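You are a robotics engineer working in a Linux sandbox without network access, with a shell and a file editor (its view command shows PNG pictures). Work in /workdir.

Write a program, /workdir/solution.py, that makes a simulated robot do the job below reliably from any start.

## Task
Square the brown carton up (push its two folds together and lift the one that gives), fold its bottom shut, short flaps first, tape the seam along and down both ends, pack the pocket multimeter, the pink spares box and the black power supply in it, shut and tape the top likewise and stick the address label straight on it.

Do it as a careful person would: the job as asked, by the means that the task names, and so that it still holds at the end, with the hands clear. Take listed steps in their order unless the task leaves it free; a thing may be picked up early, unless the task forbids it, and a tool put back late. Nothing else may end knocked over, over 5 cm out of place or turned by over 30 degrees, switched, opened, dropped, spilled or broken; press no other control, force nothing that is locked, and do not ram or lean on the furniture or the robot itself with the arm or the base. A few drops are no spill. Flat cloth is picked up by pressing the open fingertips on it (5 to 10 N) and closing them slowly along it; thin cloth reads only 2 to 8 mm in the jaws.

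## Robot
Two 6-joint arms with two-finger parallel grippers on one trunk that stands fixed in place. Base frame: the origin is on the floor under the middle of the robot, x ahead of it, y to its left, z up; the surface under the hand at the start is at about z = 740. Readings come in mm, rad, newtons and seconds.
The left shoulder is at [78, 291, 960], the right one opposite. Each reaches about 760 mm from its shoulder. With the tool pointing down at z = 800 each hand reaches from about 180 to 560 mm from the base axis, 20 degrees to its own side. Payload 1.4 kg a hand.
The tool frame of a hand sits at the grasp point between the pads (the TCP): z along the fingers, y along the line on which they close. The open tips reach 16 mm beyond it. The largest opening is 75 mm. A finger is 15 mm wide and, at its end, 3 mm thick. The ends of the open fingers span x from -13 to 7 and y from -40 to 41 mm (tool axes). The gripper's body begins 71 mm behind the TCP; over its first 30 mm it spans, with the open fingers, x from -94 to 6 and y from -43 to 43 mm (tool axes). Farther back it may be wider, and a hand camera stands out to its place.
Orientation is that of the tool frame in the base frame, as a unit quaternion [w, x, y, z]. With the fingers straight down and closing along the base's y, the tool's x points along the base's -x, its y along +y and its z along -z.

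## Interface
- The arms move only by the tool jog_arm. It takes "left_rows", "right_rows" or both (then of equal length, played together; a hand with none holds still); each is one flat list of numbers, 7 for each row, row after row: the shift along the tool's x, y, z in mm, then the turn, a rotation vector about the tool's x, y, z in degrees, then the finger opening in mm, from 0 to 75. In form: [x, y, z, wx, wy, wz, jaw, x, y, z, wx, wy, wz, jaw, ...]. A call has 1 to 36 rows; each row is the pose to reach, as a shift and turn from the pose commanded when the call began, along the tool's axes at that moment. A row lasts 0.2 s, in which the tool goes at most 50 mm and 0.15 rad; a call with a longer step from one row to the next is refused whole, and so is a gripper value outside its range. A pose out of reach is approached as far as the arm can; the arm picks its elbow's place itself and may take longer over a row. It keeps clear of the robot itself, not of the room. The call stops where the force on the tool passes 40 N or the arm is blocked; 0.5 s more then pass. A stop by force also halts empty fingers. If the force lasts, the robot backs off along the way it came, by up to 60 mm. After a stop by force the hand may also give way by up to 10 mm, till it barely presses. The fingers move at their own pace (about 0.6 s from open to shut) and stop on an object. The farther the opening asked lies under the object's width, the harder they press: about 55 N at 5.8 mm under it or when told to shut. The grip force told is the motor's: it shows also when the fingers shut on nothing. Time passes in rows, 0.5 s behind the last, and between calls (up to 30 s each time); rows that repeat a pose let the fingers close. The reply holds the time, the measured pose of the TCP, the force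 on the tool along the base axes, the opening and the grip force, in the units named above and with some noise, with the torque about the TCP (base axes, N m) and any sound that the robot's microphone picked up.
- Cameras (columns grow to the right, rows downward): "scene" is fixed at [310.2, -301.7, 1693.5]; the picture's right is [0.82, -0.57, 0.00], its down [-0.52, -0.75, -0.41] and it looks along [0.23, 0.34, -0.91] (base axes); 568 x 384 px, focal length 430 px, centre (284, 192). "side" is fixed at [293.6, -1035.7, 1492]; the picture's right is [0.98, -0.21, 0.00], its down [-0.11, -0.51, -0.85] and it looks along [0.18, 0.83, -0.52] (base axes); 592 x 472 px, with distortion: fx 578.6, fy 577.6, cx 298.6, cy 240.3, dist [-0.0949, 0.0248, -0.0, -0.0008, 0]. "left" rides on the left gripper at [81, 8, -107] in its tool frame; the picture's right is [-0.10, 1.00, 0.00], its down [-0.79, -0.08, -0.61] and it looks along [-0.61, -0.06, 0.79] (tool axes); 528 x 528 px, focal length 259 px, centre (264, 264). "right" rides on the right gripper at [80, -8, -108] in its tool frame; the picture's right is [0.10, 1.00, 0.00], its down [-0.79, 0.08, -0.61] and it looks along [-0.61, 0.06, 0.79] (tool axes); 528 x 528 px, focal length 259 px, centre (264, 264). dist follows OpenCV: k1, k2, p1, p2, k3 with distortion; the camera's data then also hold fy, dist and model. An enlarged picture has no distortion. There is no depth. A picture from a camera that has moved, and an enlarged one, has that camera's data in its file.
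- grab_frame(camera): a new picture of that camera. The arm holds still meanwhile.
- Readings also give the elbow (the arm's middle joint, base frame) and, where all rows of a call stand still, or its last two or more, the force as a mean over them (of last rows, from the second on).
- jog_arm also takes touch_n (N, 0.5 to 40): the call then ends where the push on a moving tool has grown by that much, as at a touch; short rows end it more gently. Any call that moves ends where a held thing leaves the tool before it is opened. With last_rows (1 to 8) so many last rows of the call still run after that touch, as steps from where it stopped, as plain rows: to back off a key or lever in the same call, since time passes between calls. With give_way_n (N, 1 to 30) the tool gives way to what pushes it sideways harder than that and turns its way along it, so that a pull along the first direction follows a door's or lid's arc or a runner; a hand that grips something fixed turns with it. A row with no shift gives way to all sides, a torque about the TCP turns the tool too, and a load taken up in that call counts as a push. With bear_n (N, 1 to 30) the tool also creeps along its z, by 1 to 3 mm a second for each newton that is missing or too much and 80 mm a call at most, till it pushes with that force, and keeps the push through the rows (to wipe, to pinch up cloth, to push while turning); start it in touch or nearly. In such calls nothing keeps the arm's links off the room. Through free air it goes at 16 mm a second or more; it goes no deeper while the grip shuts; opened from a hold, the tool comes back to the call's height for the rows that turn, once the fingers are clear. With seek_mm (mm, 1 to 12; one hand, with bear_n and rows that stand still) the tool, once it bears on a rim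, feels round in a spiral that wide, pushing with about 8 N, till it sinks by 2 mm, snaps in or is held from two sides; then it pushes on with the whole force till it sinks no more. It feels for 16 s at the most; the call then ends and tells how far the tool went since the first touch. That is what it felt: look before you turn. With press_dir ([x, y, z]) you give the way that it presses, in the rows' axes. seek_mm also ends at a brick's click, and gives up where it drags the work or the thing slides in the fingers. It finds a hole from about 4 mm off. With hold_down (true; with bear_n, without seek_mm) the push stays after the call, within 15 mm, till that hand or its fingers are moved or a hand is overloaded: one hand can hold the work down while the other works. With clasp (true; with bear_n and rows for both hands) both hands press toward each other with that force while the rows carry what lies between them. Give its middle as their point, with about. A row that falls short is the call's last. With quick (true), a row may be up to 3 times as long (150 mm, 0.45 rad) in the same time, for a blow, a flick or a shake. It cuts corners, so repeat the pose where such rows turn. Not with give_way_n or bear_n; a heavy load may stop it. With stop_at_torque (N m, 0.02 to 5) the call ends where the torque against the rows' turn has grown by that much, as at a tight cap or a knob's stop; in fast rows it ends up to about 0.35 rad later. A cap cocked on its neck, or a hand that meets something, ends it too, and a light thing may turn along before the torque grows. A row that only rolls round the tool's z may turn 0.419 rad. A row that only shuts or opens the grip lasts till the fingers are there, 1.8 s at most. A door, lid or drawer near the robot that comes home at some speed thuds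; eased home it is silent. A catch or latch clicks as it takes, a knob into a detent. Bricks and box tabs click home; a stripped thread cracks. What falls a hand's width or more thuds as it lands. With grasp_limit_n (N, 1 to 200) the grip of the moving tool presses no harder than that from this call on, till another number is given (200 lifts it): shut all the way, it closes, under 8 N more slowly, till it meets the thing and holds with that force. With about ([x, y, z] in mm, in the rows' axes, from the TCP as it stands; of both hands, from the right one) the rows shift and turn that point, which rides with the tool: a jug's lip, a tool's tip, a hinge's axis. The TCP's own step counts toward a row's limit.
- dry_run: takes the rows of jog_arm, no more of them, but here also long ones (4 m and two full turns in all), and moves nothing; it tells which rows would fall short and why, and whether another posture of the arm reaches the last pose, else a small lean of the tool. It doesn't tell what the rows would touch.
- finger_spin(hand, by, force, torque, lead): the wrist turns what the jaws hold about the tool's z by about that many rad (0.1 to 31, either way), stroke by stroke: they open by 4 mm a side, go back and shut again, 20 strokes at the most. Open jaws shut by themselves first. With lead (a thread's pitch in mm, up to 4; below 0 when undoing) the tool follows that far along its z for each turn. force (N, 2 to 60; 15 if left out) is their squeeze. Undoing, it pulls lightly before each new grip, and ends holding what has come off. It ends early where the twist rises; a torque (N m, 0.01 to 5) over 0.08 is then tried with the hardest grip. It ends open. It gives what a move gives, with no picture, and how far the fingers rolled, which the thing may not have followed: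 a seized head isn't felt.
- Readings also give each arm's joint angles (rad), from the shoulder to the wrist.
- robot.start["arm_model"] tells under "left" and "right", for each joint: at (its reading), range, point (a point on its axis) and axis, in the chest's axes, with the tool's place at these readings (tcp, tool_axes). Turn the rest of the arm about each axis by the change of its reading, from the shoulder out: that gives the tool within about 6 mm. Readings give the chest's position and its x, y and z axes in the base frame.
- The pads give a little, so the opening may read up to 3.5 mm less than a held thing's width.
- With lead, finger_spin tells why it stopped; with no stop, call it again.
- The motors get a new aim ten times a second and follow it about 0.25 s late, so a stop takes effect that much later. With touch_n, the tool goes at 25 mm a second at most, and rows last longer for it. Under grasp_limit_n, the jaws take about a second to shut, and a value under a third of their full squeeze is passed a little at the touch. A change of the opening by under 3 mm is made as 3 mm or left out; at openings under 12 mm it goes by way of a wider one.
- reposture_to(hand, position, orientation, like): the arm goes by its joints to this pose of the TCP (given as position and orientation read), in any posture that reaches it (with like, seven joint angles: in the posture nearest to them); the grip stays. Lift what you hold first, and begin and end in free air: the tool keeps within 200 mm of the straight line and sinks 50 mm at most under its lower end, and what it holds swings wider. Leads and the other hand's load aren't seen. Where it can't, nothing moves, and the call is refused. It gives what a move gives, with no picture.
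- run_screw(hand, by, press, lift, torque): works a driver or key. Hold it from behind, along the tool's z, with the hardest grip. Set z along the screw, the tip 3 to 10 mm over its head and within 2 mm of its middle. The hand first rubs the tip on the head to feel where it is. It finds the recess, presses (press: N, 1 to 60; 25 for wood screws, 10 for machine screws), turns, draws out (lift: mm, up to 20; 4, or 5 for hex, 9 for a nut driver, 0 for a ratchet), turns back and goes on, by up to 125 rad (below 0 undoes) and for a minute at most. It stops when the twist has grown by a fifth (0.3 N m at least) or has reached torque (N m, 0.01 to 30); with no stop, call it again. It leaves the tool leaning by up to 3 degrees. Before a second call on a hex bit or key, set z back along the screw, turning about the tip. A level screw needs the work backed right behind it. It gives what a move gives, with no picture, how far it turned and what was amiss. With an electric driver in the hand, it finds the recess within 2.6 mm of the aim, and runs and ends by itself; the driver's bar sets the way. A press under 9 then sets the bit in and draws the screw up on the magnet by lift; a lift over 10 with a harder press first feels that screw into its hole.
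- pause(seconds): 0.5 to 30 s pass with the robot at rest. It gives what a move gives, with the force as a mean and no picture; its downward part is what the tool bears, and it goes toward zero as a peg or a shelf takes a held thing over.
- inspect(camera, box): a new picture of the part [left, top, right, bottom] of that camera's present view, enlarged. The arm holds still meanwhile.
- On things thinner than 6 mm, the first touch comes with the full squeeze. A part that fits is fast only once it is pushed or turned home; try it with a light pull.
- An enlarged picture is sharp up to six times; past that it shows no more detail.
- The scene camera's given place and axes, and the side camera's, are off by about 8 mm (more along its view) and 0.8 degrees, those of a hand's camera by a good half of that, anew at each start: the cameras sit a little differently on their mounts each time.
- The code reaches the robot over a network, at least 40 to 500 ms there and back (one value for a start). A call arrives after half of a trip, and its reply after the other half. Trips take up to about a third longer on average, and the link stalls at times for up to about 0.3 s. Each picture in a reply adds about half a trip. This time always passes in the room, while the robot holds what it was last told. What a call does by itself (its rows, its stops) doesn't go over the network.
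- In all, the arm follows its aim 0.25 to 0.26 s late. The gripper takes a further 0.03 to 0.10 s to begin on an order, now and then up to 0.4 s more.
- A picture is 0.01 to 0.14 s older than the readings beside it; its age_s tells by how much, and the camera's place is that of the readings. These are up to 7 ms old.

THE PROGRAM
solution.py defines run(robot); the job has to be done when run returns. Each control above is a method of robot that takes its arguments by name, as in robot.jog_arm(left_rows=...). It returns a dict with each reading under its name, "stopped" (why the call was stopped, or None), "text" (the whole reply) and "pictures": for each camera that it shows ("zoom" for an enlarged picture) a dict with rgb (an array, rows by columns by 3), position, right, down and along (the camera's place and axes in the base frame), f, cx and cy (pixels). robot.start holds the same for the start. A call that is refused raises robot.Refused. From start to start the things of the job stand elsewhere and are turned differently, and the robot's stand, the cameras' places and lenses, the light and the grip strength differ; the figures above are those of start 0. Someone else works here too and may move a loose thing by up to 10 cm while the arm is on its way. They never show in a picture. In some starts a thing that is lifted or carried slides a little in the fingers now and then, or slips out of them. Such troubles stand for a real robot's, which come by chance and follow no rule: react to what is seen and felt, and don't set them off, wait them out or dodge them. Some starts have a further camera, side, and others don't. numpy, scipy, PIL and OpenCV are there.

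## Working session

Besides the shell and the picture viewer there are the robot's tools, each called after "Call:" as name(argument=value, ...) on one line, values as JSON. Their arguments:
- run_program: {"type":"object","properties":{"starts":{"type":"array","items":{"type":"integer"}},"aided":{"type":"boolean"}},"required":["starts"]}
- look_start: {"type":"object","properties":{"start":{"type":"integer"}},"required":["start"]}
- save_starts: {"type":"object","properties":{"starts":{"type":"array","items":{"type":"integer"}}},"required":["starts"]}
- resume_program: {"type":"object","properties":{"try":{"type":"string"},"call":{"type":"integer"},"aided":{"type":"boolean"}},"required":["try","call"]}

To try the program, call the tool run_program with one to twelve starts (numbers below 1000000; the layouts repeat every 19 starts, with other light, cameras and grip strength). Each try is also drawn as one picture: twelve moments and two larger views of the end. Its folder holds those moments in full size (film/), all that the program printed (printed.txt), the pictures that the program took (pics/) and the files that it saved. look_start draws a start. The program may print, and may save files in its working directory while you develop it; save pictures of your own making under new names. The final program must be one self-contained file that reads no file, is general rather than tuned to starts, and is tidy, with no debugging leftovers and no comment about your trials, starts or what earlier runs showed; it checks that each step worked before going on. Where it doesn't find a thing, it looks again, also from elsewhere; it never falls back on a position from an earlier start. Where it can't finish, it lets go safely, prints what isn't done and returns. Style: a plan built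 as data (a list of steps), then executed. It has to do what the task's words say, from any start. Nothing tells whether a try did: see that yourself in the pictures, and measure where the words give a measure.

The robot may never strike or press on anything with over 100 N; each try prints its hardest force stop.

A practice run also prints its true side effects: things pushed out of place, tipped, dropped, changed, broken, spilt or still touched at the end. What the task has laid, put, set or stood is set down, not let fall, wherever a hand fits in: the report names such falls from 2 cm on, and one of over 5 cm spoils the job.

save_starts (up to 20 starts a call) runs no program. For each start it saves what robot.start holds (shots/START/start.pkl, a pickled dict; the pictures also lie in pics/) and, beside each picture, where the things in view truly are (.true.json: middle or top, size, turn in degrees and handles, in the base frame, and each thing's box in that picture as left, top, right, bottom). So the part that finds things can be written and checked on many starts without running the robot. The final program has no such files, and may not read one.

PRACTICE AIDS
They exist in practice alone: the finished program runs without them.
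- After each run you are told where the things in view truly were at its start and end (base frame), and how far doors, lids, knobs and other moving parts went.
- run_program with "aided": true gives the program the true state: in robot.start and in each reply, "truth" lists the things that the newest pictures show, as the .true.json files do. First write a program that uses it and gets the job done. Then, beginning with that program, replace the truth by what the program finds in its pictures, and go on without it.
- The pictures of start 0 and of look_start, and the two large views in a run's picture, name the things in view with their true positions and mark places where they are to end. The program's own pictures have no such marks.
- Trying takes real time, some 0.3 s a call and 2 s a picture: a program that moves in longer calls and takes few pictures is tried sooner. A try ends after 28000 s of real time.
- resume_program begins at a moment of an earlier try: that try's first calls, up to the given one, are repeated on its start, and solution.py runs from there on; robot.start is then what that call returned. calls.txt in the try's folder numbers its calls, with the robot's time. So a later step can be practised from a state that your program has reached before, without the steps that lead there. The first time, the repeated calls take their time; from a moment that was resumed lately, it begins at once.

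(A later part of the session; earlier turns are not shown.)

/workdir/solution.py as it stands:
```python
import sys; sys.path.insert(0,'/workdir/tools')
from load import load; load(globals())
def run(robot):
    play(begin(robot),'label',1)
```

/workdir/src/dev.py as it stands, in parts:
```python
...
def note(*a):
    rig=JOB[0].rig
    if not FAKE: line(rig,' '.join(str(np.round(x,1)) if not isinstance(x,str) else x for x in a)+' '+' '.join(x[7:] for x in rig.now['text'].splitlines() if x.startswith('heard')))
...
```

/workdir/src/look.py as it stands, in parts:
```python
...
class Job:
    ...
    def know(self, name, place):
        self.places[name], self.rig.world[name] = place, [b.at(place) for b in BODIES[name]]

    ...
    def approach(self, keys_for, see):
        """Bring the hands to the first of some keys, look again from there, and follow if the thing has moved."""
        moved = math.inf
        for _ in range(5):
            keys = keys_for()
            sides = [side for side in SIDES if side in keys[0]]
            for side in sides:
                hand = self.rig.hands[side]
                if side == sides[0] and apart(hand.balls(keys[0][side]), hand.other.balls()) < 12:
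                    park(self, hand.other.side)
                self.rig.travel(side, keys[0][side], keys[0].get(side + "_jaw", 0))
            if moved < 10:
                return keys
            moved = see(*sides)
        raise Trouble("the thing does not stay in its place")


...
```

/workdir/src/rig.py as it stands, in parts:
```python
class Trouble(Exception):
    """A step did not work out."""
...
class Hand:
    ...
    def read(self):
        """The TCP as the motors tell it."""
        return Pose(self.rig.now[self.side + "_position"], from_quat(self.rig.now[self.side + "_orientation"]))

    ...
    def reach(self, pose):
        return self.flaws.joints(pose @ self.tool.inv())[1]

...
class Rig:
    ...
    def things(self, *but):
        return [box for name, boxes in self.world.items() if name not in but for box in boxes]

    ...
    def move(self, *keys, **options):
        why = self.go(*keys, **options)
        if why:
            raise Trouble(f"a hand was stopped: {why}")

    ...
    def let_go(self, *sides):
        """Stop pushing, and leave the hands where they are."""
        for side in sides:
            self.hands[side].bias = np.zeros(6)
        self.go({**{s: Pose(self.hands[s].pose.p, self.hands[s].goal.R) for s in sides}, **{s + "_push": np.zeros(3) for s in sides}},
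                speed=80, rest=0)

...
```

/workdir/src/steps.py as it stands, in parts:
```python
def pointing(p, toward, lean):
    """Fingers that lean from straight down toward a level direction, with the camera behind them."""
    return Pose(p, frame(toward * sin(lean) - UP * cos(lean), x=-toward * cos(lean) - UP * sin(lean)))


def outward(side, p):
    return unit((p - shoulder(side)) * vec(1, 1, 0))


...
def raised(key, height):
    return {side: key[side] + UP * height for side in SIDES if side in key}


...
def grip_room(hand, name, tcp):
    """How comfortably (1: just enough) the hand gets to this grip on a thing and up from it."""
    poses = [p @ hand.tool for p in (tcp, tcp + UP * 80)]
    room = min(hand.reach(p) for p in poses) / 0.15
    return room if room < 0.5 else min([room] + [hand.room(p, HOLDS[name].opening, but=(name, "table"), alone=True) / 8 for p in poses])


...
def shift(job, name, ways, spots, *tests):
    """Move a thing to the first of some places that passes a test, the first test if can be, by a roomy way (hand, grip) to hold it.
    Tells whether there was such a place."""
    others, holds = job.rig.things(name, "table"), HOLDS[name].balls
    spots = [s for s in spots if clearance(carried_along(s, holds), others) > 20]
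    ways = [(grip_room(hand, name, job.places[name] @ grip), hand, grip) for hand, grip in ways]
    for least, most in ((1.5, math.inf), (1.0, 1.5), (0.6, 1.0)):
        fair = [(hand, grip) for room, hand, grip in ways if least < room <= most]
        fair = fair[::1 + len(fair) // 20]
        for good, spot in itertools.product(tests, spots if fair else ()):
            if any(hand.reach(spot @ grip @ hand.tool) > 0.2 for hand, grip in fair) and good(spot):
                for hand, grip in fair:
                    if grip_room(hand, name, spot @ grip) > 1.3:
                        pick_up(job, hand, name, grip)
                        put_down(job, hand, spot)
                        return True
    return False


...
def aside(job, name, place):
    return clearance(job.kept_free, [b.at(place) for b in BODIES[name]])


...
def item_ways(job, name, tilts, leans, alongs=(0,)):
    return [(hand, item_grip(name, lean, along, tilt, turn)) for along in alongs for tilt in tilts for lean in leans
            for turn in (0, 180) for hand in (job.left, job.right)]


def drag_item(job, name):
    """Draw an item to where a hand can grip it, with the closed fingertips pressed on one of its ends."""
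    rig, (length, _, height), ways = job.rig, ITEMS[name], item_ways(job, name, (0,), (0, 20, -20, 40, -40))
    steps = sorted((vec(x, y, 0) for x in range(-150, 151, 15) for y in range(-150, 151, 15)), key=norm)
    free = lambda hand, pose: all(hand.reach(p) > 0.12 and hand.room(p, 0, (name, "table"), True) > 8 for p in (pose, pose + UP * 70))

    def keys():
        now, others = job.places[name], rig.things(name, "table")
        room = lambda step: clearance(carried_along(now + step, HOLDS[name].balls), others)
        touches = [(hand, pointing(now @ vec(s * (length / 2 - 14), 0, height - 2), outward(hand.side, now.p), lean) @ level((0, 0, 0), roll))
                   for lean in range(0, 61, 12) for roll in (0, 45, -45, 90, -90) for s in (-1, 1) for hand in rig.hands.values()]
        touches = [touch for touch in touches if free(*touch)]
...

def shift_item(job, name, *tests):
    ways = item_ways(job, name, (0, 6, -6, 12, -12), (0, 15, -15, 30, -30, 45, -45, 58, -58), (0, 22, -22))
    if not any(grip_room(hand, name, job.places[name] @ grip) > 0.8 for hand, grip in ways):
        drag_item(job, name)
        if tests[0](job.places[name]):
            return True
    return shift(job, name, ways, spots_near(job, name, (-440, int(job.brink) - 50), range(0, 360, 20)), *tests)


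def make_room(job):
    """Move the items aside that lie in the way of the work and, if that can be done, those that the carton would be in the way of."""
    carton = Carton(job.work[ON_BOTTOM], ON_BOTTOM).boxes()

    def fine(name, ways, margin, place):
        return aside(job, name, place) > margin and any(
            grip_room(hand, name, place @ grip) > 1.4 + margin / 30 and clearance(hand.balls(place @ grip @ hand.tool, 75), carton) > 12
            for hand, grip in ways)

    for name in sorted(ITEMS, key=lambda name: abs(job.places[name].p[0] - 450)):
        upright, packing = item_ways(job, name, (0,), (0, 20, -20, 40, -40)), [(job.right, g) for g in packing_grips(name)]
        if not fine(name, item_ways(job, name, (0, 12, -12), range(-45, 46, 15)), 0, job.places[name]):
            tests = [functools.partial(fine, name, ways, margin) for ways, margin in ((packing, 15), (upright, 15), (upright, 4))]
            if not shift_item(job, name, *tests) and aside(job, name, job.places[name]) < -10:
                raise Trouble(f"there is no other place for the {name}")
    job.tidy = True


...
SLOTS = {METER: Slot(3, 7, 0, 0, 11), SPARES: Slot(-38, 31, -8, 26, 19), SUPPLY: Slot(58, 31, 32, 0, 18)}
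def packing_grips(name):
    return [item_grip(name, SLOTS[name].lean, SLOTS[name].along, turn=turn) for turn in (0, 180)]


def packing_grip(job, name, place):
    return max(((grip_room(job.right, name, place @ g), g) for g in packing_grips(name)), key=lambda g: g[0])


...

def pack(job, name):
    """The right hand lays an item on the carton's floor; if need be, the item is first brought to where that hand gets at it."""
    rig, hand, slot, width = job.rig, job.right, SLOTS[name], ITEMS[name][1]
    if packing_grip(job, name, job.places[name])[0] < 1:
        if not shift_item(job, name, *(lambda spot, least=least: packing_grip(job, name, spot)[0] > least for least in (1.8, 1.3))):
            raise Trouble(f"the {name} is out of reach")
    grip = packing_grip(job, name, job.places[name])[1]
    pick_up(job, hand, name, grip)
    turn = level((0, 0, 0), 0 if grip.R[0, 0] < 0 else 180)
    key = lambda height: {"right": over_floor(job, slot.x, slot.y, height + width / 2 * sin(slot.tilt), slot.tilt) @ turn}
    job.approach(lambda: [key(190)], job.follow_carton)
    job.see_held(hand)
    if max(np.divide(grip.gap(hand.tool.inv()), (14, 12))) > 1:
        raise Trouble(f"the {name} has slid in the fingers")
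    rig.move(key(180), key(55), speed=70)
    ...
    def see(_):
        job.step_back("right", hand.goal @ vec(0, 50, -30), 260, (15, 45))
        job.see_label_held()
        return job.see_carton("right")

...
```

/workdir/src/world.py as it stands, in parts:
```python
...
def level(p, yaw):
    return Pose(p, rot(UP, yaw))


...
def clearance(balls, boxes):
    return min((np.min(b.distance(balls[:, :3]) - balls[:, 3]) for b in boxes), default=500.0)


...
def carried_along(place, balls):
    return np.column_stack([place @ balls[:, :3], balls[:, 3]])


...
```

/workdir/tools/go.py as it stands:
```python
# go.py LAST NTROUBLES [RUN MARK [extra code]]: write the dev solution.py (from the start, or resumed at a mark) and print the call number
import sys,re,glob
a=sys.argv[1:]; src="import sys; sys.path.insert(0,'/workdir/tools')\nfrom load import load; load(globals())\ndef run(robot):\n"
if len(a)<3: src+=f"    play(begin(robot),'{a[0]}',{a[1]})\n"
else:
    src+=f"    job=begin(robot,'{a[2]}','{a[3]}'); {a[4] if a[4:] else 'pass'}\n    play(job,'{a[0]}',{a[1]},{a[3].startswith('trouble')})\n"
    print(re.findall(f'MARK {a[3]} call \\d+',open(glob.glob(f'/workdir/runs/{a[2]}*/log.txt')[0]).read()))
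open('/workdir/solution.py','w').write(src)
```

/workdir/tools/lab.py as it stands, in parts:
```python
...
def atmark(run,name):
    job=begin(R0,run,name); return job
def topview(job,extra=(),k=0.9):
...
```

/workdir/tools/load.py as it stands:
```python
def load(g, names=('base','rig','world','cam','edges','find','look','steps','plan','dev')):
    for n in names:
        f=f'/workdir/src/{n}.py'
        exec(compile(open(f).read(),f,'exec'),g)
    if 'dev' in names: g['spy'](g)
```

View /workdir/v/a.png

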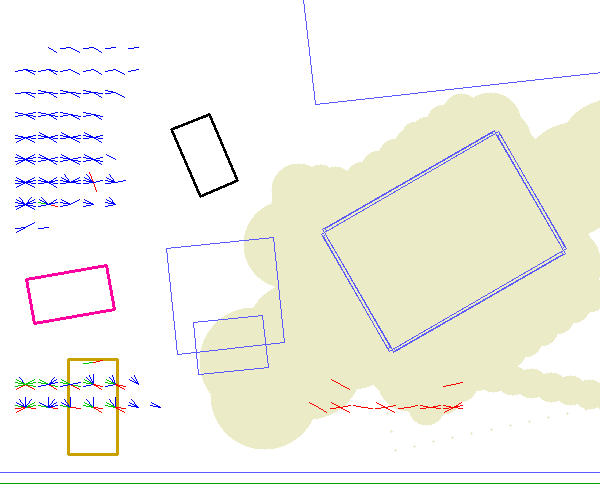

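```bash
cd /workdir && python3 - <<'E'
def sub(f,a,b,n=1):
    s=open(f).read(); assert s.count(a)>=1,(f,a); open(f,'w').write(s.replace(a,b) if n==0 else s.replace(a,b,n))
f='src/steps.py'
sub(f,'''    if not any(grip_room(hand, name, job.places[name] @ grip) > 0.8 for hand, grip in ways):
        drag_item(job, name)
        if tests[0](job.places[name]):
            return True
''','')
sub(f,'''range(-150, 151, 15)), key=norm)''','''range(-150, 151, 15) if x or y), key=norm)''')
sub(f,'''        fair = [(hand, grip) for room, hand, grip in ways if least < room <= most]
        fair = fair[::1 + len(fair) // 20]
''','''        each = [[(hand, grip) for room, hand, grip in ways if least < room <= most and hand.side == side] for side in SIDES]
        fair = [way for some in each for way in some[::1 + len(some) // 14]]
''')
s=open(f).read()
a=s.index('    for name in sorted(ITEMS, key=lambda name: abs(job.places'); b=s.index('    job.tidy = True')
s=s[:a]+'''    def move_aside(name):
        upright, packing = item_ways(job, name, (0,), (0, 20, -20, 40, -40)), [(job.right, g) for g in packing_grips(name)]
        return (fine(name, item_ways(job, name, (0, 12, -12), range(-45, 46, 15)), 0, job.places[name]) or
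                shift_item(job, name, *(functools.partial(fine, name, *test) for test in ((packing, 15), (upright, 15), (upright, 4)))))

    for name in [name for name in sorted(ITEMS, key=lambda name: abs(job.places[name].p[0] - 450)) if not move_aside(name)]:
        if aside(job, name, job.places[name]) < -10 and not move_aside(name):
            drag_item(job, name)
            if not move_aside(name) and aside(job, name, job.places[name]) < -10:
                raise Trouble(f"there is no other place for the {name}")
'''+s[b:]
a=s.index('def pack(job, name)'); b=s.index('    grip = packing_grip(job, name, job.places[name])[1]')
s=s[:a]+'''def hand_over(job, name):
    """Bring an item to where the right hand can grip it for packing; if need be, first to where that hand gets at it at all."""
    ways = [grip for hand, grip in item_ways(job, name, (0, 12, -12), (0, 15, -15, 30, -30, 45, -45)) if hand is job.right]
    handy = [lambda spot, least=least: packing_grip(job, name, spot)[0] > least for least in (1.8, 1.3)]
    for _ in range(4):
        if packing_grip(job, name, job.places[name])[0] > 1:
            return
        if not (shift_item(job, name, *handy) or
                shift_item(job, name, lambda spot: any(grip_room(job.right, name, spot @ grip) > 1.7 for grip in ways))):
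            drag_item(job, name)
    raise Trouble(f"the {name} is out of reach")


def pack(job, name):
    """The right hand lays an item on the carton's floor."""
    rig, hand, slot, width = job.rig, job.right, SLOTS[name], ITEMS[name][1]
    hand_over(job, name)
'''+s[b:]
open(f,'w').write(s)
E
time V=1 python3 tools/fake.py 2 11 2>&1 | cut -c1-400
```

```text
pick right tape gun [ 539.1 -556.4  740. ] [-88.  -25.5  26. ] [ 0.5  0.  -0.9] 5.647503243028139
pick left pocket multimeter [504.  32. 740.] [ 0.   0.  22.5] [ 0.3  0.  -1. ] 1.5140926640297356
pick left pink spares box [356.  53. 740.] [ 0.  0. 21.] [ 0.  0. -1.] 3.671571008159611
pick right tape gun [ 520. -565.  740.] [-88.  -25.5  26. ] [ 0.2  0.  -1. ] 1.7938441512893766
pick left pocket multimeter [470.  85. 740.] [-22.   0.  22.] [ 0.7  0.  -0.7] 1.602560447296117
pick right pocket multimeter [420.  35. 740.] [ 0.  0. 21.] [ 0.  0. -1.] 2.1103770394548445
pick left pink spares box [370. 160. 740.] [ 0.  0. 21.] [ 0.  0. -1.] 4.694161083154066
pick right pink spares box [370. 110. 740.] [-26.   0.  22.] [ 0.1 -0.  -1. ] 2.1933852748359346
pick left black power supply [582. -23. 740.] [-22.   0.  22.] [-0.7  0.  -0.7] 1.7992005334589738
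pick right black power supply [545.  10. 740.] [ 0.   0.  22.8] [-0.5  0.  -0.8] 1.9728630964273446
pick right tape gun [ 520. -565.  740.] [-88.  -25.5  26. ] [ 0.2  0.  -1. ] 1.7938441512893766
pick right tape gun [ 520. -565.  740.] [-88.  -25.5  26. ] [ 0.3  0.  -0.9] 1.784538098967927
 L2 1225s cpu43 [ 420. -170.] 
pick right tape gun [ 464.  -589.2  740. ] [-88.  -25.5  26. ] [ 0.5  0.  -0.9] 6.324278699831324
pick left pink spares box [227.  11. 740.] [22.   3.3 28.3] [ 0.  -0.2 -1. ] 1.646627832714717
pick right tape gun [ 466. -615.  740.] [-88.  -25.5  26. ] [ 0.2  0.  -1. ] 1.8136875221581599
pack the pocket multimeter: the pocket multimeter is out of reach
 L11 537s cpu27 [ 405. -180.]  ('TROUBLE', 'pm', Trouble('the pocket multimeter is out of reach'), '@pack:658>hand_over:651>drag_item:194>keys:192')
real	1m10.833s
user	1m10.790s
sys	0m0.208s
```

```bash
cd /workdir && python3 - <<'E'
f='src/steps.py'; s=open(f).read()
a=s.index('def drag_item'); b=s.index('def shift_item')
s=s[:a]+'''def drag_keys(job, name):
    """Keys by which closed fingertips on one end of an item draw it to where a hand can grip it; none if there is no such way."""
    (length, _, height), now, others = ITEMS[name], job.places[name], job.rig.things(name, "table")
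    free = lambda hand, pose: all(hand.reach(p) > 0.12 and hand.room(p, 0, (name, "table"), True) > 8 for p in (pose, pose + UP * 70))
    room = lambda step: clearance(carried_along(now + step, HOLDS[name].balls), others)
    touches = [(hand, pointing(now @ vec(s * (length / 2 - 14), 0, height - 2), outward(hand.side, now.p), lean) @ level((0, 0, 0), roll))
               for lean in range(0, 61, 12) for roll in (0, 45, -45, 90, -90) for s in (-1, 1) for hand in (job.left, job.right)]
    touches, ways = [touch for touch in touches if free(*touch)], item_ways(job, name, (0,), (0, 20, -20, 40, -40))
    for step in sorted((vec(x, y, 0) for x in range(-150, 151, 15) for y in range(-150, 151, 15) if x or y), key=norm):
        x, y, _ = now.p + step
        if (x > job.edge + 55 and y < job.brink - 55 and min(room(step * k / 6) for k in range(1, 7)) > min(room(0) - 2, 8)
                and any(grip_room(hand, name, (now + step) @ grip) > 1.6 for hand, grip in ways)):
            for hand, pose in touches:
                if free(hand, pose + step / 2) and free(hand, pose + step):
                    return [{hand.side: p} for p in (pose + UP * 70, pose, pose + step)]
    return []


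def drag_item(job, name):
    """Draw an item out that is too hemmed in to be gripped; tells whether there was a way."""
    rig = job.rig
    if not drag_keys(job, name):
        return False
    _, on, end = job.approach(lambda: drag_keys(job, name), functools.partial(job.see, name))
    (side, start), = on.items()
    job.doubted.add(name)
    rig.move(raised(on, 15), {**raised(on, -6), "speed": 30}, speed=90)
    sunk = rig.hands[side].pose.p[2] - start.p[2]
    rig.move({**raised(on, sunk), side + "_push": -UP * 4}, raised(end, sunk), speed=40)
    note("dragged", sunk)
    rig.let_go(side)
    rig.move({side: rig.hands[side].goal + UP * 70}, speed=90)
    job.know(name, job.places[name] + (end[side].p - start.p))
    job.see(name, side, afresh=True)
    return True


'''+s[b:]
a=s.index('    for name in [name for name in sorted(ITEMS'); b=s.index('    job.tidy = True')
s=s[:a]+'''    order = sorted(ITEMS, key=lambda name: abs(job.places[name].p[0] - 450))
    for name in [name for name in order if not (move_aside(name) or drag_item(job, name) and move_aside(name))]:
        if aside(job, name, job.places[name]) < -10 and not move_aside(name):
            raise Trouble(f"there is no other place for the {name}")
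'''+s[b:]
s=s.replace('''        if not (shift_item(job, name, *handy) or
                shift_item(job, name, lambda spot: any(grip_room(job.right, name, spot @ grip) > 1.7 for grip in ways))):
            drag_item(job, name)
''','''        if not (shift_item(job, name, *handy) or shift_item(job, name, within_reach) or drag_item(job, name)):
            break
''').replace('''    for _ in range(4):
        if packing_grip''','''    within_reach = lambda spot: any(grip_room(job.right, name, spot @ grip) > 1.7 for grip in ways)
    for _ in range(4):
        if packing_grip''')
open(f,'w').write(s)
f='src/look.py'; s=open(f).read()
s=s.replace('''            keys = keys_for()
            sides =''','''            if not (keys := keys_for()):
                raise Trouble("the thing is out of reach")
            sides =''')
open(f,'w').write(s)
E
time V=1 python3 tools/fake.py 11 2>&1 | cut -c1-400
```

```text
pick right tape gun [ 464.  -589.2  740. ] [-88.  -25.5  26. ] [ 0.5  0.  -0.9] 6.324278699831324
pick left pink spares box [227.  11. 740.] [22.   3.3 28.3] [ 0.  -0.2 -1. ] 1.646627832714717
pick right tape gun [ 466. -615.  740.] [-88.  -25.5  26. ] [ 0.2  0.  -1. ] 1.8136875221581599
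pick left pocket multimeter [227. 213. 740.] [-22.   -1.4  26.8] [-0.5  0.1 -0.9] 1.5027566668361945
pick right pocket multimeter [241. 260. 740.] [ 0.  -2.4 29.8] [ 0.7  0.1 -0.7] 2.1173436980790363
pick right pocket multimeter [ 266. -265.  740.] [ 0.  0. 21.] [ 0.  0. -1.] 2.3534194599848077
pick left pink spares box [341. 235. 740.] [ 0.  -2.9 30.1] [ 0.5  0.2 -0.8] 3.0128787565962956
pick right pink spares box [ 266. -215.  740.] [26.  0. 22.] [-0.1  0.  -1. ] 2.1946451645357516
pick left black power supply [521.  86. 740.] [ 0.   0.  22.5] [ 0.3  0.  -1. ] 1.9228089874477803
pick right black power supply [341. 210. 740.] [ 0.   0.  22.8] [ 0.5  0.  -0.8] 2.39704432476727
pick right tape gun [ 466. -615.  740.] [-88.  -25.5  26. ] [ 0.2  0.  -1. ] 1.8136875221581599
pick right tape gun [ 466. -615.  740.] [-88.  -25.5  26. ] [ 0.3  0.  -0.9] 1.5878681236921341
 L11 1239s cpu58 [ 405. -180.]  
     drag_item:201 l hits pocket multimeter -11 (260, 110, 759, 2) 
     tape:528 r hits address label -3 (319, 1, 825, 12)
real	0m58.469s
user	0m58.496s
sys	0m0.148s
```

```bash
cd /workdir && cat > tools/build.py <<'E'
# build.py: write the final, self-contained solution.py from src/
import re
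parts=[open(f'/workdir/src/{m}.py').read().strip('\n') for m in 'base rig world cam edges find look steps plan'.split()]
text='\n\n\n'.join(parts)+'\n'
text=re.sub(r'^ *(note|dsnap|done|failed)\(.*\n','',text,flags=re.M)
open('/workdir/solution.py','w').write(text); open('/workdir/old/final.py','w').write(text); compile(text,'solution.py','exec'); print(len(text.splitlines()),'lines')
E
python3 tools/build.py; python3 -m pyflakes solution.py 2>&1 | head; python3 tools/go.py label 6
```

```text
2158 lines
python3.13: No module named pyflakes
```

Call:
run_program(starts=[1,2,3,4,5,6,8], aided=true)

```text
start 1: the program ran to its end; ended at 1048 s after 377 calls; force stops 0; side effects: none; picture: runs/065_start1/film.png
truly, at the start (base frame, mm): brown carton middle [321.0, -202.0, 742.0], turned -101.0 degrees; pocket multimeter middle [311.0, 192.0, 754.0], turned -145.0 degrees; brown carton inside top [280.0, -194.0, 818.0], turned -101.0 degrees; pink spares box middle [278.0, 38.0, 754.0], turned -130.0 degrees; black power supply middle [399.0, -10.0, 755.0], turned 79.0 degrees; address label middle [542.0, 63.0, 815.0], turned -115.0 degrees; brown carton left wall middle [328.0, -167.0, 748.0], turned to 2.0 degrees (shut 90.0, open 0.0); brown carton left bottom flap middle [247.0, -152.0, 748.0], turned to 0.0 degrees (shut 90.0, open 0.0); brown carton front bottom flap middle [237.0, -185.0, 742.0], turned to 0.0 degrees (shut 90.0, open 0.0); brown carton left top flap middle [409.0, -183.0, 748.0], turned to 0.0 degrees (shut 90.0, open 0.0); brown carton front top flap middle [406.0, -218.0, 742.0], turned to 0.0 degrees (shut 90.0, open 0.0); brown carton back wall middle [293.0, -349.0, 751.0], turned to 178.0 degrees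 (shut 90.0, open 0.0); brown carton back bottom flap middle [208.0, -333.0, 751.0], turned to 0.0 degrees (shut 90.0, open 0.0); label feeder middle [566.0, 52.0, 777.0], turned -115.0 degrees; brown carton back top flap middle [378.0, -365.0, 751.0], turned to 0.0 degrees (shut 90.0, open 0.0); brown carton right wall middle [286.0, -384.0, 744.0], turned to 2.0 degrees (shut 90.0, open 0.0)
truly, at the end (base frame, mm): brown carton middle [473.0, -154.0, 864.0], turned -19.0 degrees; pocket multimeter middle [311.0, 192.0, 754.0], turned -145.0 degrees; brown carton inside top [497.0, -81.0, 906.0], turned -19.0 degrees; pink spares box middle [386.0, 235.0, 754.0], turned -130.0 degrees; black power supply middle [437.0, 135.0, 755.0], turned 70.0 degrees; address label middle [542.0, 63.0, 815.0], turned -115.0 degrees; brown carton left wall middle [395.0, -46.0, 864.0], turned to 87.5 degrees (shut 90.0, open 0.0); brown carton right wall middle [607.0, -118.0, 864.0], turned to 87.5 degrees (shut 90.0, open 0.0); brown carton left bottom flap middle [430.0, -60.0, 907.0], turned to 91.8 degrees (shut 90.0, open 0.0); brown carton right bottom flap middle [571.0, -104.0, 908.0], turned to 90.2 degrees (shut 90.0, open 0.0); brown carton left top flap middle [395.0, -46.0, 782.0], turned to 0.0 degrees (shut 90.0, open 0.0); brown carton right top flap middle [606.0, -118.0, 782.0], turned to 0.0 degrees (shut 90.0, open 0.0); brown carton front bottom flap middle [485.0, -118.0, 912.0], turned to 90.3 degrees (shut 90.0, open 0.0); brown carton back bottom flap middle [516.0, -47.0, 912.0], turned to 90.3 degrees (shut 90.0, open 0.0); brown carton back wall middle [528.0, -11.0, 864.0], turned to 92.5 degrees (shut 90.0, open 0.0); brown carton front top flap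 middle [473.0, -153.0, 778.0], turned to 1.5 degrees (shut 90.0, open 0.0)
truly, parts that move: brown carton left wall turns from 90 (shut) to 0 (open) degrees: 2 at the start, 2 to 135 on the way, 87.5 at the end; brown carton left bottom flap turns from 90 (shut) to 0 (open) degrees: 0 at the start, 0 to 153.1 on the way, 91.8 at the end; brown carton front bottom flap turns from 90 (shut) to 0 (open) degrees: 0 at the start, -9.1 to 90.4 on the way, 90.3 at the end; brown carton left top flap turns from 90 (shut) to 0 (open) degrees: 0 at the start, 0 to 0 on the way, 0 at the end; brown carton front top flap turns from 90 (shut) to 0 (open) degrees: 0 at the start, 0 to 1.9 on the way, 1.5 at the end; brown carton back wall turns from 90 (shut) to 0 (open) degrees: 178 at the start, 45 to 178 on the way, 92.5 at the end; brown carton back bottom flap turns from 90 (shut) to 0 (open) degrees: 0 at the start, -3.4 to 90.4 on the way, 90.3 at the end; brown carton back top flap turns from 90 (shut) to 0 (open) degrees: 0 at the start, -0.7 to 1.2 on the way, 1.2 at the end
square the carton up: the flat carton is not to be seen
tape the bottom: there is tape missing on the seam
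slide the carton to the work place: a hand was stopped: out of reach
slide the carton to the work place: a hand was stopped: out of reach
slide the carton to the work place: a hand was stopped: out of reach
slide the carton to the work place: a hand was stopped: out of reach

start 2: the program ran to its end; ended at 1654 s after 632 calls; force stops 0; side effects: none; picture: runs/065_start2/film.png
truly, at the start (base frame, mm): brown carton middle [481.0, -155.0, 742.0], turned -90.0 degrees; pocket multimeter middle [504.0, 32.0, 754.0], turned -174.0 degrees; brown carton inside top [438.0, -155.0, 818.0], turned -90.0 degrees; pink spares box middle [356.0, 53.0, 754.0], turned -37.0 degrees; black power supply middle [612.0, 7.0, 755.0], turned 27.0 degrees; address label middle [615.0, 130.0, 815.0], turned -90.0 degrees; brown carton left bottom flap middle [398.0, -120.0, 748.0], turned to 0.0 degrees (shut 90.0, open 0.0); brown carton front bottom flap middle [394.0, -155.0, 742.0], turned to 0.0 degrees (shut 90.0, open 0.0); brown carton left wall middle [480.0, -120.0, 748.0], turned to 2.0 degrees (shut 90.0, open 0.0); brown carton back bottom flap middle [394.0, -305.0, 751.0], turned to 0.0 degrees (shut 90.0, open 0.0); brown carton right bottom flap middle [398.0, -340.0, 744.0], turned to -0.0 degrees (shut 90.0, open 0.0); brown carton back wall middle [480.0, -305.0, 751.0], turned to 178.0 degrees (shut 90.0, open 0.0); brown carton left top flap middle [563.0, -120.0, 748.0], turned to 0.0 degrees (shut 90.0, open 0.0); brown carton front top flap middle [567.0, -155.0, 742.0], turned to 0.0 degrees (shut 90.0, open 0.0); brown carton right wall middle [480.0, -340.0, 744.0], turned to 2.0 degrees (shut 90.0, open 0.0); brown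 carton back top flap middle [567.0, -305.0, 751.0], turned to 0.0 degrees (shut 90.0, open 0.0)
truly, at the end (base frame, mm): brown carton middle [502.0, -116.0, 790.0], turned -59.0 degrees; pocket multimeter middle [397.0, -180.0, 762.0], turned -149.0 degrees; brown carton inside top [437.0, -156.0, 748.0], turned -59.0 degrees; pink spares box middle [443.0, -106.0, 761.0], turned 30.0 degrees; black power supply middle [491.0, -193.0, 762.0], turned -147.0 degrees; address label middle [463.0, -142.0, 840.0], turned -148.0 degrees; brown carton left top flap middle [401.0, -95.0, 834.0], turned to 90.0 degrees (shut 90.0, open 0.0); brown carton back top flap middle [407.0, -181.0, 838.0], turned to 90.2 degrees (shut 90.0, open 0.0); brown carton front top flap middle [469.0, -136.0, 838.0], turned to 90.3 degrees (shut 90.0, open 0.0); brown carton left wall middle [380.0, -63.0, 790.0], turned to 87.5 degrees (shut 90.0, open 0.0); brown carton right top flap middle [475.0, -222.0, 834.0], turned to 90.0 degrees (shut 90.0, open 0.0); brown carton back wall middle [374.0, -201.0, 790.0], turned to 92.5 degrees (shut 90.0, open 0.0); brown carton left bottom flap middle [401.0, -95.0, 745.0], turned to 89.7 degrees (shut 90.0, open 0.0); brown carton back bottom flap middle [407.0, -181.0, 742.0], turned to 90.0 degrees (shut 90.0, open 0.0); brown carton front bottom flap middle [469.0, -136.0, 742.0], turned to 90.0 degrees (shut 90.0, open 0.0); brown carton right wall middle [496.0, -254.0, 790.0], turned to 87.5 degrees (shut 90.0, open 0.0)
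truly, parts that move: brown carton left bottom flap turns from 90 (shut) to 0 (open) degrees: 0 at the start, 0 to 153.9 on the way, 89.7 at the end; brown carton front bottom flap turns from 90 (shut) to 0 (open) degrees: 0 at the start, -10.9 to 90.4 on the way, 90 at the end; brown carton left wall turns from 90 (shut) to 0 (open) degrees: 2 at the start, 2 to 135 on the way, 87.5 at the end; brown carton back bottom flap turns from 90 (shut) to 0 (open) degrees: 0 at the start, -1.8 to 90.3 on the way, 90 at the end; brown carton right bottom flap turns from 90 (shut) to 0 (open) degrees: -0 at the start, -0 to 140.5 on the way, 89.7 at the end; brown carton back wall turns from 90 (shut) to 0 (open) degrees: 178 at the start, 45 to 178 on the way, 92.5 at the end; brown carton left top flap turns from 90 (shut) to 0 (open) degrees: 0 at the start, -1.1 to 139.7 on the way, 90 at the end; brown carton front top flap turns from 90 (shut) to 0 (open) degrees: 0 at the start, -1.7 to 90.3 on the way, 90.3 at the end
make room: a hand was stopped: stopped in row 8 (left hand): the force on the tool changed by as much as was asked; the commanded pose now lies on the row's line, as far along as the tool got
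fold the top's long flaps: the long flaps are caught
press the label down: a hand was stopped: out of reach

start 3: the program ran to its end; ended at 1587 s after 595 calls; force stops 0; side effects: none; picture: runs/065_start3/film.png
truly, at the start (base frame, mm): brown carton middle [360.0, -172.0, 742.0], turned -93.0 degrees; pocket multimeter middle [281.0, 144.0, 754.0], turned -89.0 degrees; brown carton inside top [318.0, -170.0, 818.0], turned -93.0 degrees; pink spares box middle [283.0, 43.0, 754.0], turned 11.0 degrees; black power supply middle [408.0, 39.0, 755.0], turned -84.0 degrees; address label middle [397.0, 182.0, 815.0], turned -101.0 degrees; brown carton left wall middle [362.0, -137.0, 748.0], turned to 2.0 degrees (shut 90.0, open 0.0); brown carton left bottom flap middle [280.0, -133.0, 748.0], turned to 0.0 degrees (shut 90.0, open 0.0); brown carton front bottom flap middle [274.0, -168.0, 742.0], turned to 0.0 degrees (shut 90.0, open 0.0); label feeder middle [422.0, 177.0, 777.0], turned -101.0 degrees; brown carton left top flap middle [444.0, -141.0, 748.0], turned to 0.0 degrees (shut 90.0, open 0.0); brown carton front top flap middle [446.0, -177.0, 742.0], turned to 0.0 degrees (shut 90.0, open 0.0); brown carton back wall middle [353.0, -322.0, 751.0], turned to 178.0 degrees (shut 90.0, open 0.0); brown carton back bottom flap middle [267.0, -318.0, 751.0], turned to 0.0 degrees (shut 90.0, open 0.0); brown carton back top flap middle [439.0, -326.0, 751.0], turned to 0.0 degrees (shut 90.0, open 0.0); brown carton right wall middle [351.0, -357.0, 744.0], turned to 2.0 degrees (shut 90.0, open 0.0)
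truly, at the end (base frame, mm): brown carton middle [484.0, -124.0, 790.0], turned -58.0 degrees; pocket multimeter middle [381.0, -193.0, 762.0], turned 32.0 degrees; brown carton inside top [419.0, -164.0, 748.0], turned -58.0 degrees; pink spares box middle [425.0, -117.0, 761.0], turned 31.0 degrees; black power supply middle [475.0, -203.0, 762.0], turned -147.0 degrees; address label middle [445.0, -150.0, 840.0], turned -148.0 degrees; brown carton back top flap middle [389.0, -190.0, 838.0], turned to 90.2 degrees (shut 90.0, open 0.0); brown carton front top flap middle [452.0, -144.0, 838.0], turned to 90.3 degrees (shut 90.0, open 0.0); brown carton right top flap middle [458.0, -231.0, 834.0], turned to 90.0 degrees (shut 90.0, open 0.0); brown carton left top flap middle [383.0, -103.0, 834.0], turned to 90.0 degrees (shut 90.0, open 0.0); brown carton back wall middle [357.0, -210.0, 790.0], turned to 92.5 degrees (shut 90.0, open 0.0); brown carton right wall middle [479.0, -262.0, 790.0], turned to 87.5 degrees (shut 90.0, open 0.0); brown carton left wall middle [362.0, -72.0, 790.0], turned to 87.5 degrees (shut 90.0, open 0.0); brown carton back bottom flap middle [389.0, -190.0, 742.0], turned to 90.0 degrees (shut 90.0, open 0.0); brown carton right bottom flap middle [458.0, -231.0, 745.0], turned to 89.7 degrees (shut 90.0, open 0.0); brown carton left bottom flap middle [383.0, -103.0, 745.0], turned to 89.7 degrees (shut 90.0, open 0.0)
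truly, parts that move: brown carton left wall turns from 90 (shut) to 0 (open) degrees: 2 at the start, 2 to 135 on the way, 87.5 at the end; brown carton left bottom flap turns from 90 (shut) to 0 (open) degrees: 0 at the start, 0 to 148.8 on the way, 89.7 at the end; brown carton front bottom flap turns from 90 (shut) to 0 (open) degrees: 0 at the start, -10.7 to 90.4 on the way, 90 at the end; brown carton left top flap turns from 90 (shut) to 0 (open) degrees: 0 at the start, 0 to 139.7 on the way, 90 at the end; brown carton front top flap turns from 90 (shut) to 0 (open) degrees: 0 at the start, -1.7 to 90.4 on the way, 90.3 at the end; brown carton back wall turns from 90 (shut) to 0 (open) degrees: 178 at the start, 45 to 178 on the way, 92.5 at the end; brown carton back bottom flap turns from 90 (shut) to 0 (open) degrees: 0 at the start, -7.8 to 90.3 on the way, 90 at the end; brown carton back top flap turns from 90 (shut) to 0 (open) degrees: 0 at the start, 0 to 90.3 on the way, 90.2 at the end
lay the tape gun ready: a hand was stopped: stopped in row 7 (right hand): the held thing left the tool; the commanded pose is now the measured one
pack the black power supply: a hand was stopped: stopped in row 6 (right hand): the held thing left the tool; the commanded pose is now the measured one

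start 4: the program ran to its end; ended at 694 s after 230 calls; force stops 0; side effects: ship carton front bottom is still touched; picture: runs/065_start4/film.png
truly, at the start (base frame, mm): brown carton middle [326.0, -242.0, 742.0], turned -75.0 degrees; pocket multimeter middle [271.0, 73.0, 754.0], turned 87.0 degrees; brown carton inside top [285.0, -253.0, 818.0], turned -75.0 degrees; pink spares box middle [249.0, -14.0, 754.0], turned -81.0 degrees; black power supply middle [408.0, 108.0, 755.0], turned 172.0 degrees; address label middle [492.0, 10.0, 815.0], turned -82.0 degrees; brown carton left wall middle [317.0, -209.0, 748.0], turned to 2.0 degrees (shut 90.0, open 0.0); brown carton left bottom flap middle [237.0, -230.0, 748.0], turned to 0.0 degrees (shut 90.0, open 0.0); brown carton front bottom flap middle [242.0, -265.0, 742.0], turned to 0.0 degrees (shut 90.0, open 0.0); brown carton left top flap middle [396.0, -187.0, 748.0], turned to 0.0 degrees (shut 90.0, open 0.0); brown carton front top flap middle [409.0, -220.0, 742.0], turned to 0.0 degrees (shut 90.0, open 0.0); brown carton back wall middle [365.0, -387.0, 751.0], turned to 178.0 degrees (shut 90.0, open 0.0); brown carton back bottom flap middle [282.0, -410.0, 751.0], turned to 0.0 degrees (shut 90.0, open 0.0); brown carton back top flap middle [448.0, -365.0, 751.0], turned to 0.0 degrees (shut 90.0, open 0.0); brown carton right bottom flap middle [295.0, -443.0, 744.0], turned to -0.0 degrees (shut 90.0, open 0.0); brown carton right top flap middle [454.0, -400.0, 744.0], turned to -0.0 degrees (shut 90.0, open 0.0)
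truly, at the end (base frame, mm): brown carton middle [247.0, -115.0, 807.0], turned -95.0 degrees; pocket multimeter middle [265.0, 134.0, 754.0], turned 89.0 degrees; brown carton inside top [254.0, -116.0, 894.0], turned -95.0 degrees; pink spares box middle [236.0, 233.0, 754.0], turned -90.0 degrees; black power supply middle [408.0, 108.0, 755.0], turned 172.0 degrees; address label middle [492.0, 13.0, 827.0], turned -82.0 degrees; brown carton back bottom flap middle [259.0, -128.0, 985.0], turned to -5.3 degrees (shut 90.0, open 0.0); brown carton right bottom flap middle [209.0, -230.0, 916.0], turned to -0.0 degrees (shut 90.0, open 0.0); brown carton back wall middle [329.0, -134.0, 936.0], turned to 94.5 degrees (shut 90.0, open 0.0); brown carton left wall middle [298.0, -13.0, 872.0], turned to 85.5 degrees (shut 90.0, open 0.0); brown carton left bottom flap middle [229.0, -7.0, 916.0], turned to -0.7 degrees (shut 90.0, open 0.0); brown carton right wall middle [278.0, -236.0, 871.0], turned to 85.5 degrees (shut 90.0, open 0.0); brown carton back top flap middle [402.0, -141.0, 889.0], turned to -1.0 degrees (shut 90.0, open 0.0); brown carton left top flap middle [367.0, -20.0, 827.0], turned to 1.2 degrees (shut 90.0, open 0.0); brown carton right top flap middle [347.0, -242.0, 826.0], turned to 0.0 degrees (shut 90.0, open 0.0); brown carton front bottom flap middle [175.0, -109.0, 854.0], turned to 0.8 degrees (shut 90.0, open 0.0)
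truly, parts that move: brown carton left wall turns from 90 (shut) to 0 (open) degrees: 2 at the start, 2 to 135 on the way, 85.5 at the end; brown carton left bottom flap turns from 90 (shut) to 0 (open) degrees: 0 at the start, -0.7 to 0 on the way, -0.7 at the end; brown carton front bottom flap turns from 90 (shut) to 0 (open) degrees: 0 at the start, 0 to 0.8 on the way, 0.8 at the end; brown carton left top flap turns from 90 (shut) to 0 (open) degrees: 0 at the start, 0 to 11.9 on the way, 1.2 at the end; brown carton front top flap turns from 90 (shut) to 0 (open) degrees: 0 at the start, 0 to 1.4 on the way, 1.4 at the end; brown carton back wall turns from 90 (shut) to 0 (open) degrees: 178 at the start, 45 to 178 on the way, 94.5 at the end; brown carton back bottom flap turns from 90 (shut) to 0 (open) degrees: 0 at the start, -16.8 to 0.3 on the way, -5.3 at the end; brown carton back top flap turns from 90 (shut) to 0 (open) degrees: 0 at the start, -7.6 to 0 on the way, -1 at the end
stand the carton up: no free way for the left hand
stand the carton up: no free way for the left hand
stand the carton up: no free way for the left hand
stand the carton up: no free way for the left hand
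stand the carton up: no free way for the left hand
stand the carton up: the carton is not to be seen

start 5: the program ran to its end; ended at 1746 s after 694 calls; force stops 0; side effects: none; picture: runs/065_start5/film.png
truly, at the start (base frame, mm): brown carton middle [412.0, -267.0, 742.0], turned -102.0 degrees; pocket multimeter middle [314.0, 98.0, 754.0], turned -68.0 degrees; brown carton inside top [371.0, -258.0, 818.0], turned -102.0 degrees; pink spares box middle [327.0, -11.0, 754.0], turned 8.0 degrees; black power supply middle [549.0, -103.0, 755.0], turned 123.0 degrees; address label middle [488.0, 32.0, 815.0], turned -64.0 degrees; brown carton left bottom flap middle [339.0, -215.0, 748.0], turned to 0.0 degrees (shut 90.0, open 0.0); brown carton front bottom flap middle [328.0, -248.0, 742.0], turned to 0.0 degrees (shut 90.0, open 0.0); brown carton left wall middle [420.0, -232.0, 748.0], turned to 2.0 degrees (shut 90.0, open 0.0); brown carton back bottom flap middle [296.0, -395.0, 751.0], turned to 0.0 degrees (shut 90.0, open 0.0); brown carton back wall middle [380.0, -413.0, 751.0], turned to 178.0 degrees (shut 90.0, open 0.0); brown carton right bottom flap middle [292.0, -430.0, 744.0], turned to -0.0 degrees (shut 90.0, open 0.0); brown carton left top flap middle [501.0, -250.0, 748.0], turned to 0.0 degrees (shut 90.0, open 0.0); brown carton front top flap middle [497.0, -285.0, 742.0], turned to 0.0 degrees (shut 90.0, open 0.0); label feeder middle [511.0, 43.0, 777.0], turned -64.0 degrees; brown carton right wall middle [373.0, -448.0, 744.0], turned to 2.0 degrees (shut 90.0, open 0.0)
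truly, at the end (base frame, mm): brown carton middle [488.0, -134.0, 790.0], turned -61.0 degrees; pocket multimeter middle [382.0, -195.0, 762.0], turned -153.0 degrees; brown carton inside top [421.0, -171.0, 748.0], turned -61.0 degrees; pink spares box middle [431.0, -125.0, 761.0], turned 28.0 degrees; black power supply middle [473.0, -205.0, 762.0], turned 30.0 degrees; address label middle [448.0, -158.0, 840.0], turned -151.0 degrees; brown carton back top flap middle [390.0, -195.0, 838.0], turned to 90.2 degrees (shut 90.0, open 0.0); brown carton front top flap middle [455.0, -153.0, 838.0], turned to 90.3 degrees (shut 90.0, open 0.0); brown carton right top flap middle [457.0, -239.0, 834.0], turned to 90.0 degrees (shut 90.0, open 0.0); brown carton left top flap middle [388.0, -109.0, 834.0], turned to 90.0 degrees (shut 90.0, open 0.0); brown carton back wall middle [356.0, -213.0, 790.0], turned to 92.0 degrees (shut 90.0, open 0.0); brown carton right wall middle [476.0, -272.0, 790.0], turned to 88.0 degrees (shut 90.0, open 0.0); brown carton left wall middle [368.0, -76.0, 790.0], turned to 88.0 degrees (shut 90.0, open 0.0); brown carton back bottom flap middle [390.0, -195.0, 742.0], turned to 90.0 degrees (shut 90.0, open 0.0); brown carton right bottom flap middle [457.0, -239.0, 745.0], turned to 89.7 degrees (shut 90.0, open 0.0); brown carton front bottom flap middle [455.0, -153.0, 742.0], turned to 90.0 degrees (shut 90.0, open 0.0)
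truly, parts that move: brown carton left bottom flap turns from 90 (shut) to 0 (open) degrees: 0 at the start, -0.9 to 152.7 on the way, 89.7 at the end; brown carton front bottom flap turns from 90 (shut) to 0 (open) degrees: 0 at the start, -9.4 to 90.4 on the way, 90 at the end; brown carton left wall turns from 90 (shut) to 0 (open) degrees: 2 at the start, 2 to 135 on the way, 88 at the end; brown carton back bottom flap turns from 90 (shut) to 0 (open) degrees: 0 at the start, -17.4 to 90.4 on the way, 90 at the end; brown carton back wall turns from 90 (shut) to 0 (open) degrees: 178 at the start, 45 to 178 on the way, 92 at the end; brown carton right bottom flap turns from 90 (shut) to 0 (open) degrees: -0 at the start, -0 to 140.2 on the way, 89.7 at the end; brown carton left top flap turns from 90 (shut) to 0 (open) degrees: 0 at the start, -3.1 to 139.7 on the way, 90 at the end; brown carton front top flap turns from 90 (shut) to 0 (open) degrees: 0 at the start, -25.2 to 90.4 on the way, 90.3 at the end
stand the carton up: the carton is not to be seen
slide the carton to the work place: the carton is not to be seen
fold the bottom's short flaps: the carton is not to be seen
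fold the bottom's short flaps: the carton is not to be seen

start 6: the program ran to its end; ended at 1437 s after 534 calls; force stops 0; side effects: none; picture: runs/065_start6/film.png
truly, at the start (base frame, mm): brown carton middle [367.0, -200.0, 742.0], turned -95.0 degrees; pocket multimeter middle [326.0, 247.0, 754.0], turned 87.0 degrees; brown carton inside top [325.0, -197.0, 818.0], turned -95.0 degrees; pink spares box middle [354.0, 121.0, 754.0], turned -3.0 degrees; black power supply middle [389.0, 15.0, 755.0], turned -95.0 degrees; address label middle [519.0, 126.0, 815.0], turned -96.0 degrees; brown carton left bottom flap middle [288.0, -158.0, 748.0], turned to 0.0 degrees (shut 90.0, open 0.0); brown carton front bottom flap middle [281.0, -192.0, 742.0], turned to 0.0 degrees (shut 90.0, open 0.0); brown carton left wall middle [370.0, -166.0, 748.0], turned to 2.0 degrees (shut 90.0, open 0.0); label feeder middle [545.0, 123.0, 777.0], turned -96.0 degrees; brown carton left top flap middle [452.0, -173.0, 748.0], turned to 0.0 degrees (shut 90.0, open 0.0); brown carton front top flap middle [453.0, -209.0, 742.0], turned to 0.0 degrees (shut 90.0, open 0.0); brown carton back bottom flap middle [267.0, -342.0, 751.0], turned to 0.0 degrees (shut 90.0, open 0.0); brown carton back wall middle [353.0, -350.0, 751.0], turned to 178.0 degrees (shut 90.0, open 0.0); brown carton right bottom flap middle [267.0, -377.0, 744.0], turned to -0.0 degrees (shut 90.0, open 0.0); brown carton right wall middle [349.0, -385.0, 744.0], turned to 2.0 degrees (shut 90.0, open 0.0)
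truly, at the end (base frame, mm): brown carton middle [486.0, -123.0, 790.0], turned -59.0 degrees; pocket multimeter middle [381.0, -189.0, 762.0], turned 31.0 degrees; brown carton inside top [420.0, -162.0, 748.0], turned -59.0 degrees; pink spares box middle [428.0, -116.0, 761.0], turned -149.0 degrees; black power supply middle [472.0, -197.0, 762.0], turned 32.0 degrees; address label middle [446.0, -151.0, 840.0], turned -149.0 degrees; brown carton back top flap middle [390.0, -187.0, 838.0], turned to 90.2 degrees (shut 90.0, open 0.0); brown carton right top flap middle [458.0, -229.0, 834.0], turned to 90.0 degrees (shut 90.0, open 0.0); brown carton front top flap middle [453.0, -142.0, 838.0], turned to 90.3 degrees (shut 90.0, open 0.0); brown carton left top flap middle [385.0, -101.0, 834.0], turned to 90.0 degrees (shut 90.0, open 0.0); brown carton back wall middle [358.0, -207.0, 790.0], turned to 92.5 degrees (shut 90.0, open 0.0); brown carton right wall middle [479.0, -261.0, 790.0], turned to 87.5 degrees (shut 90.0, open 0.0); brown carton left wall middle [364.0, -69.0, 790.0], turned to 87.5 degrees (shut 90.0, open 0.0); brown carton right bottom flap middle [458.0, -229.0, 745.0], turned to 89.7 degrees (shut 90.0, open 0.0); brown carton back bottom flap middle [390.0, -187.0, 742.0], turned to 90.0 degrees (shut 90.0, open 0.0); brown carton front bottom flap middle [453.0, -142.0, 742.0], turned to 90.0 degrees (shut 90.0, open 0.0)
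truly, parts that move: brown carton left bottom flap turns from 90 (shut) to 0 (open) degrees: 0 at the start, 0 to 153.8 on the way, 89.7 at the end; brown carton front bottom flap turns from 90 (shut) to 0 (open) degrees: 0 at the start, -8.8 to 90.4 on the way, 90 at the end; brown carton left wall turns from 90 (shut) to 0 (open) degrees: 2 at the start, 2 to 135 on the way, 87.5 at the end; brown carton left top flap turns from 90 (shut) to 0 (open) degrees: 0 at the start, -1.3 to 139.7 on the way, 90 at the end; brown carton front top flap turns from 90 (shut) to 0 (open) degrees: 0 at the start, -1.7 to 90.3 on the way, 90.3 at the end; brown carton back bottom flap turns from 90 (shut) to 0 (open) degrees: 0 at the start, -2.2 to 90.4 on the way, 90 at the end; brown carton back wall turns from 90 (shut) to 0 (open) degrees: 178 at the start, 45 to 178 on the way, 92.5 at the end; brown carton right bottom flap turns from 90 (shut) to 0 (open) degrees: -0 at the start, -0 to 141.2 on the way, 89.7 at the end

start 8: the program ran to its end; ended at 1483 s after 532 calls; force stops 0; side effects: none; picture: runs/065_start8/film.png
truly, at the start (base frame, mm): brown carton middle [507.0, -75.0, 742.0], turned -112.0 degrees; pocket multimeter middle [406.0, 294.0, 754.0], turned 42.0 degrees; brown carton inside top [468.0, -59.0, 818.0], turned -112.0 degrees; pink spares box middle [390.0, 145.0, 754.0], turned -93.0 degrees; black power supply middle [537.0, 118.0, 755.0], turned -103.0 degrees; address label middle [615.0, 230.0, 815.0], turned -90.0 degrees; brown carton back bottom flap middle [371.0, -181.0, 751.0], turned to 0.0 degrees (shut 90.0, open 0.0); brown carton front bottom flap middle [427.0, -42.0, 742.0], turned to 0.0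 degrees (shut 90.0, open 0.0); brown carton left bottom flap middle [444.0, -11.0, 748.0], turned to 0.0 degrees (shut 90.0, open 0.0); brown carton right bottom flap middle [361.0, -215.0, 744.0], turned to -0.0 degrees (shut 90.0, open 0.0); brown carton back wall middle [451.0, -214.0, 751.0], turned to 178.0 degrees (shut 90.0, open 0.0); brown carton left wall middle [520.0, -42.0, 748.0], turned to 2.0 degrees (shut 90.0, open 0.0); brown carton right wall middle [437.0, -246.0, 744.0], turned to 2.0 degrees (shut 90.0, open 0.0); brown carton back top flap middle [531.0, -246.0, 751.0], turned to 0.0 degrees (shut 90.0, open 0.0); brown carton front top flap middle [587.0, -107.0, 742.0], turned to 0.0 degrees (shut 90.0, open 0.0); brown carton left top flap middle [597.0, -73.0, 748.0], turned to 0.0 degrees (shut 90.0, open 0.0)
truly, at the end (base frame, mm): brown carton middle [495.0, -115.0, 790.0], turned -60.0 degrees; brown carton inside top [428.0, -154.0, 748.0], turned -60.0 degrees; pink spares box middle [440.0, -111.0, 761.0], turned 30.0 degrees; black power supply middle [486.0, -193.0, 762.0], turned -148.0 degrees; address label middle [459.0, -143.0, 840.0], turned -149.0 degrees; brown carton left top flap middle [394.0, -92.0, 834.0], turned to 90.0 degrees (shut 90.0, open 0.0); brown carton front top flap middle [462.0, -134.0, 838.0], turned to 90.3 degrees (shut 90.0, open 0.0); brown carton left wall middle [373.0, -60.0, 790.0], turned to 87.4 degrees (shut 90.0, open 0.0); brown carton back top flap middle [398.0, -179.0, 838.0], turned to 90.2 degrees (shut 90.0, open 0.0); brown carton left bottom flap middle [394.0, -92.0, 745.0], turned to 89.7 degrees (shut 90.0, open 0.0); brown carton front bottom flap middle [462.0, -134.0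, 742.0], turned to 90.0 degrees (shut 90.0, open 0.0); brown carton right top flap middle [466.0, -221.0, 834.0], turned to 90.0 degrees (shut 90.0, open 0.0); brown carton back wall middle [365.0, -198.0, 790.0], turned to 92.6 degrees (shut 90.0, open 0.0); brown carton back bottom flap middle [398.0, -179.0, 742.0], turned to 90.0 degrees (shut 90.0, open 0.0); brown carton right bottom flap middle [466.0, -221.0, 745.0], turned to 89.7 degrees (shut 90.0, open 0.0); brown carton right wall middle [487.0, -253.0, 790.0], turned to 87.4 degrees (shut 90.0, open 0.0)
truly, parts that move: brown carton back bottom flap turns from 90 (shut) to 0 (open) degrees: 0 at the start, -1.7 to 90.3 on the way, 90 at the end; brown carton front bottom flap turns from 90 (shut) to 0 (open) degrees: 0 at the start, -9.6 to 90.4 on the way, 90 at the end; brown carton left bottom flap turns from 90 (shut) to 0 (open) degrees: 0 at the start, 0 to 151.9 on the way, 89.7 at the end; brown carton right bottom flap turns from 90 (shut) to 0 (open) degrees: -0 at the start, -0 to 139.5 on the way, 89.7 at the end; brown carton back wall turns from 90 (shut) to 0 (open) degrees: 178 at the start, 45 to 178 on the way, 92.6 at the end; brown carton left wall turns from 90 (shut) to 0 (open) degrees: 2 at the start, 2 to 135 on the way, 87.4 at the end; brown carton right wall turns from 90 (shut) to 0 (open) degrees: 2 at the start, 2 to 135 on the way, 87.4 at the end; brown carton back top flap turns from 90 (shut) to 0 (open) degrees: 0 at the start, -4.6 to 90.3 on the way, 90.2 at the end
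```

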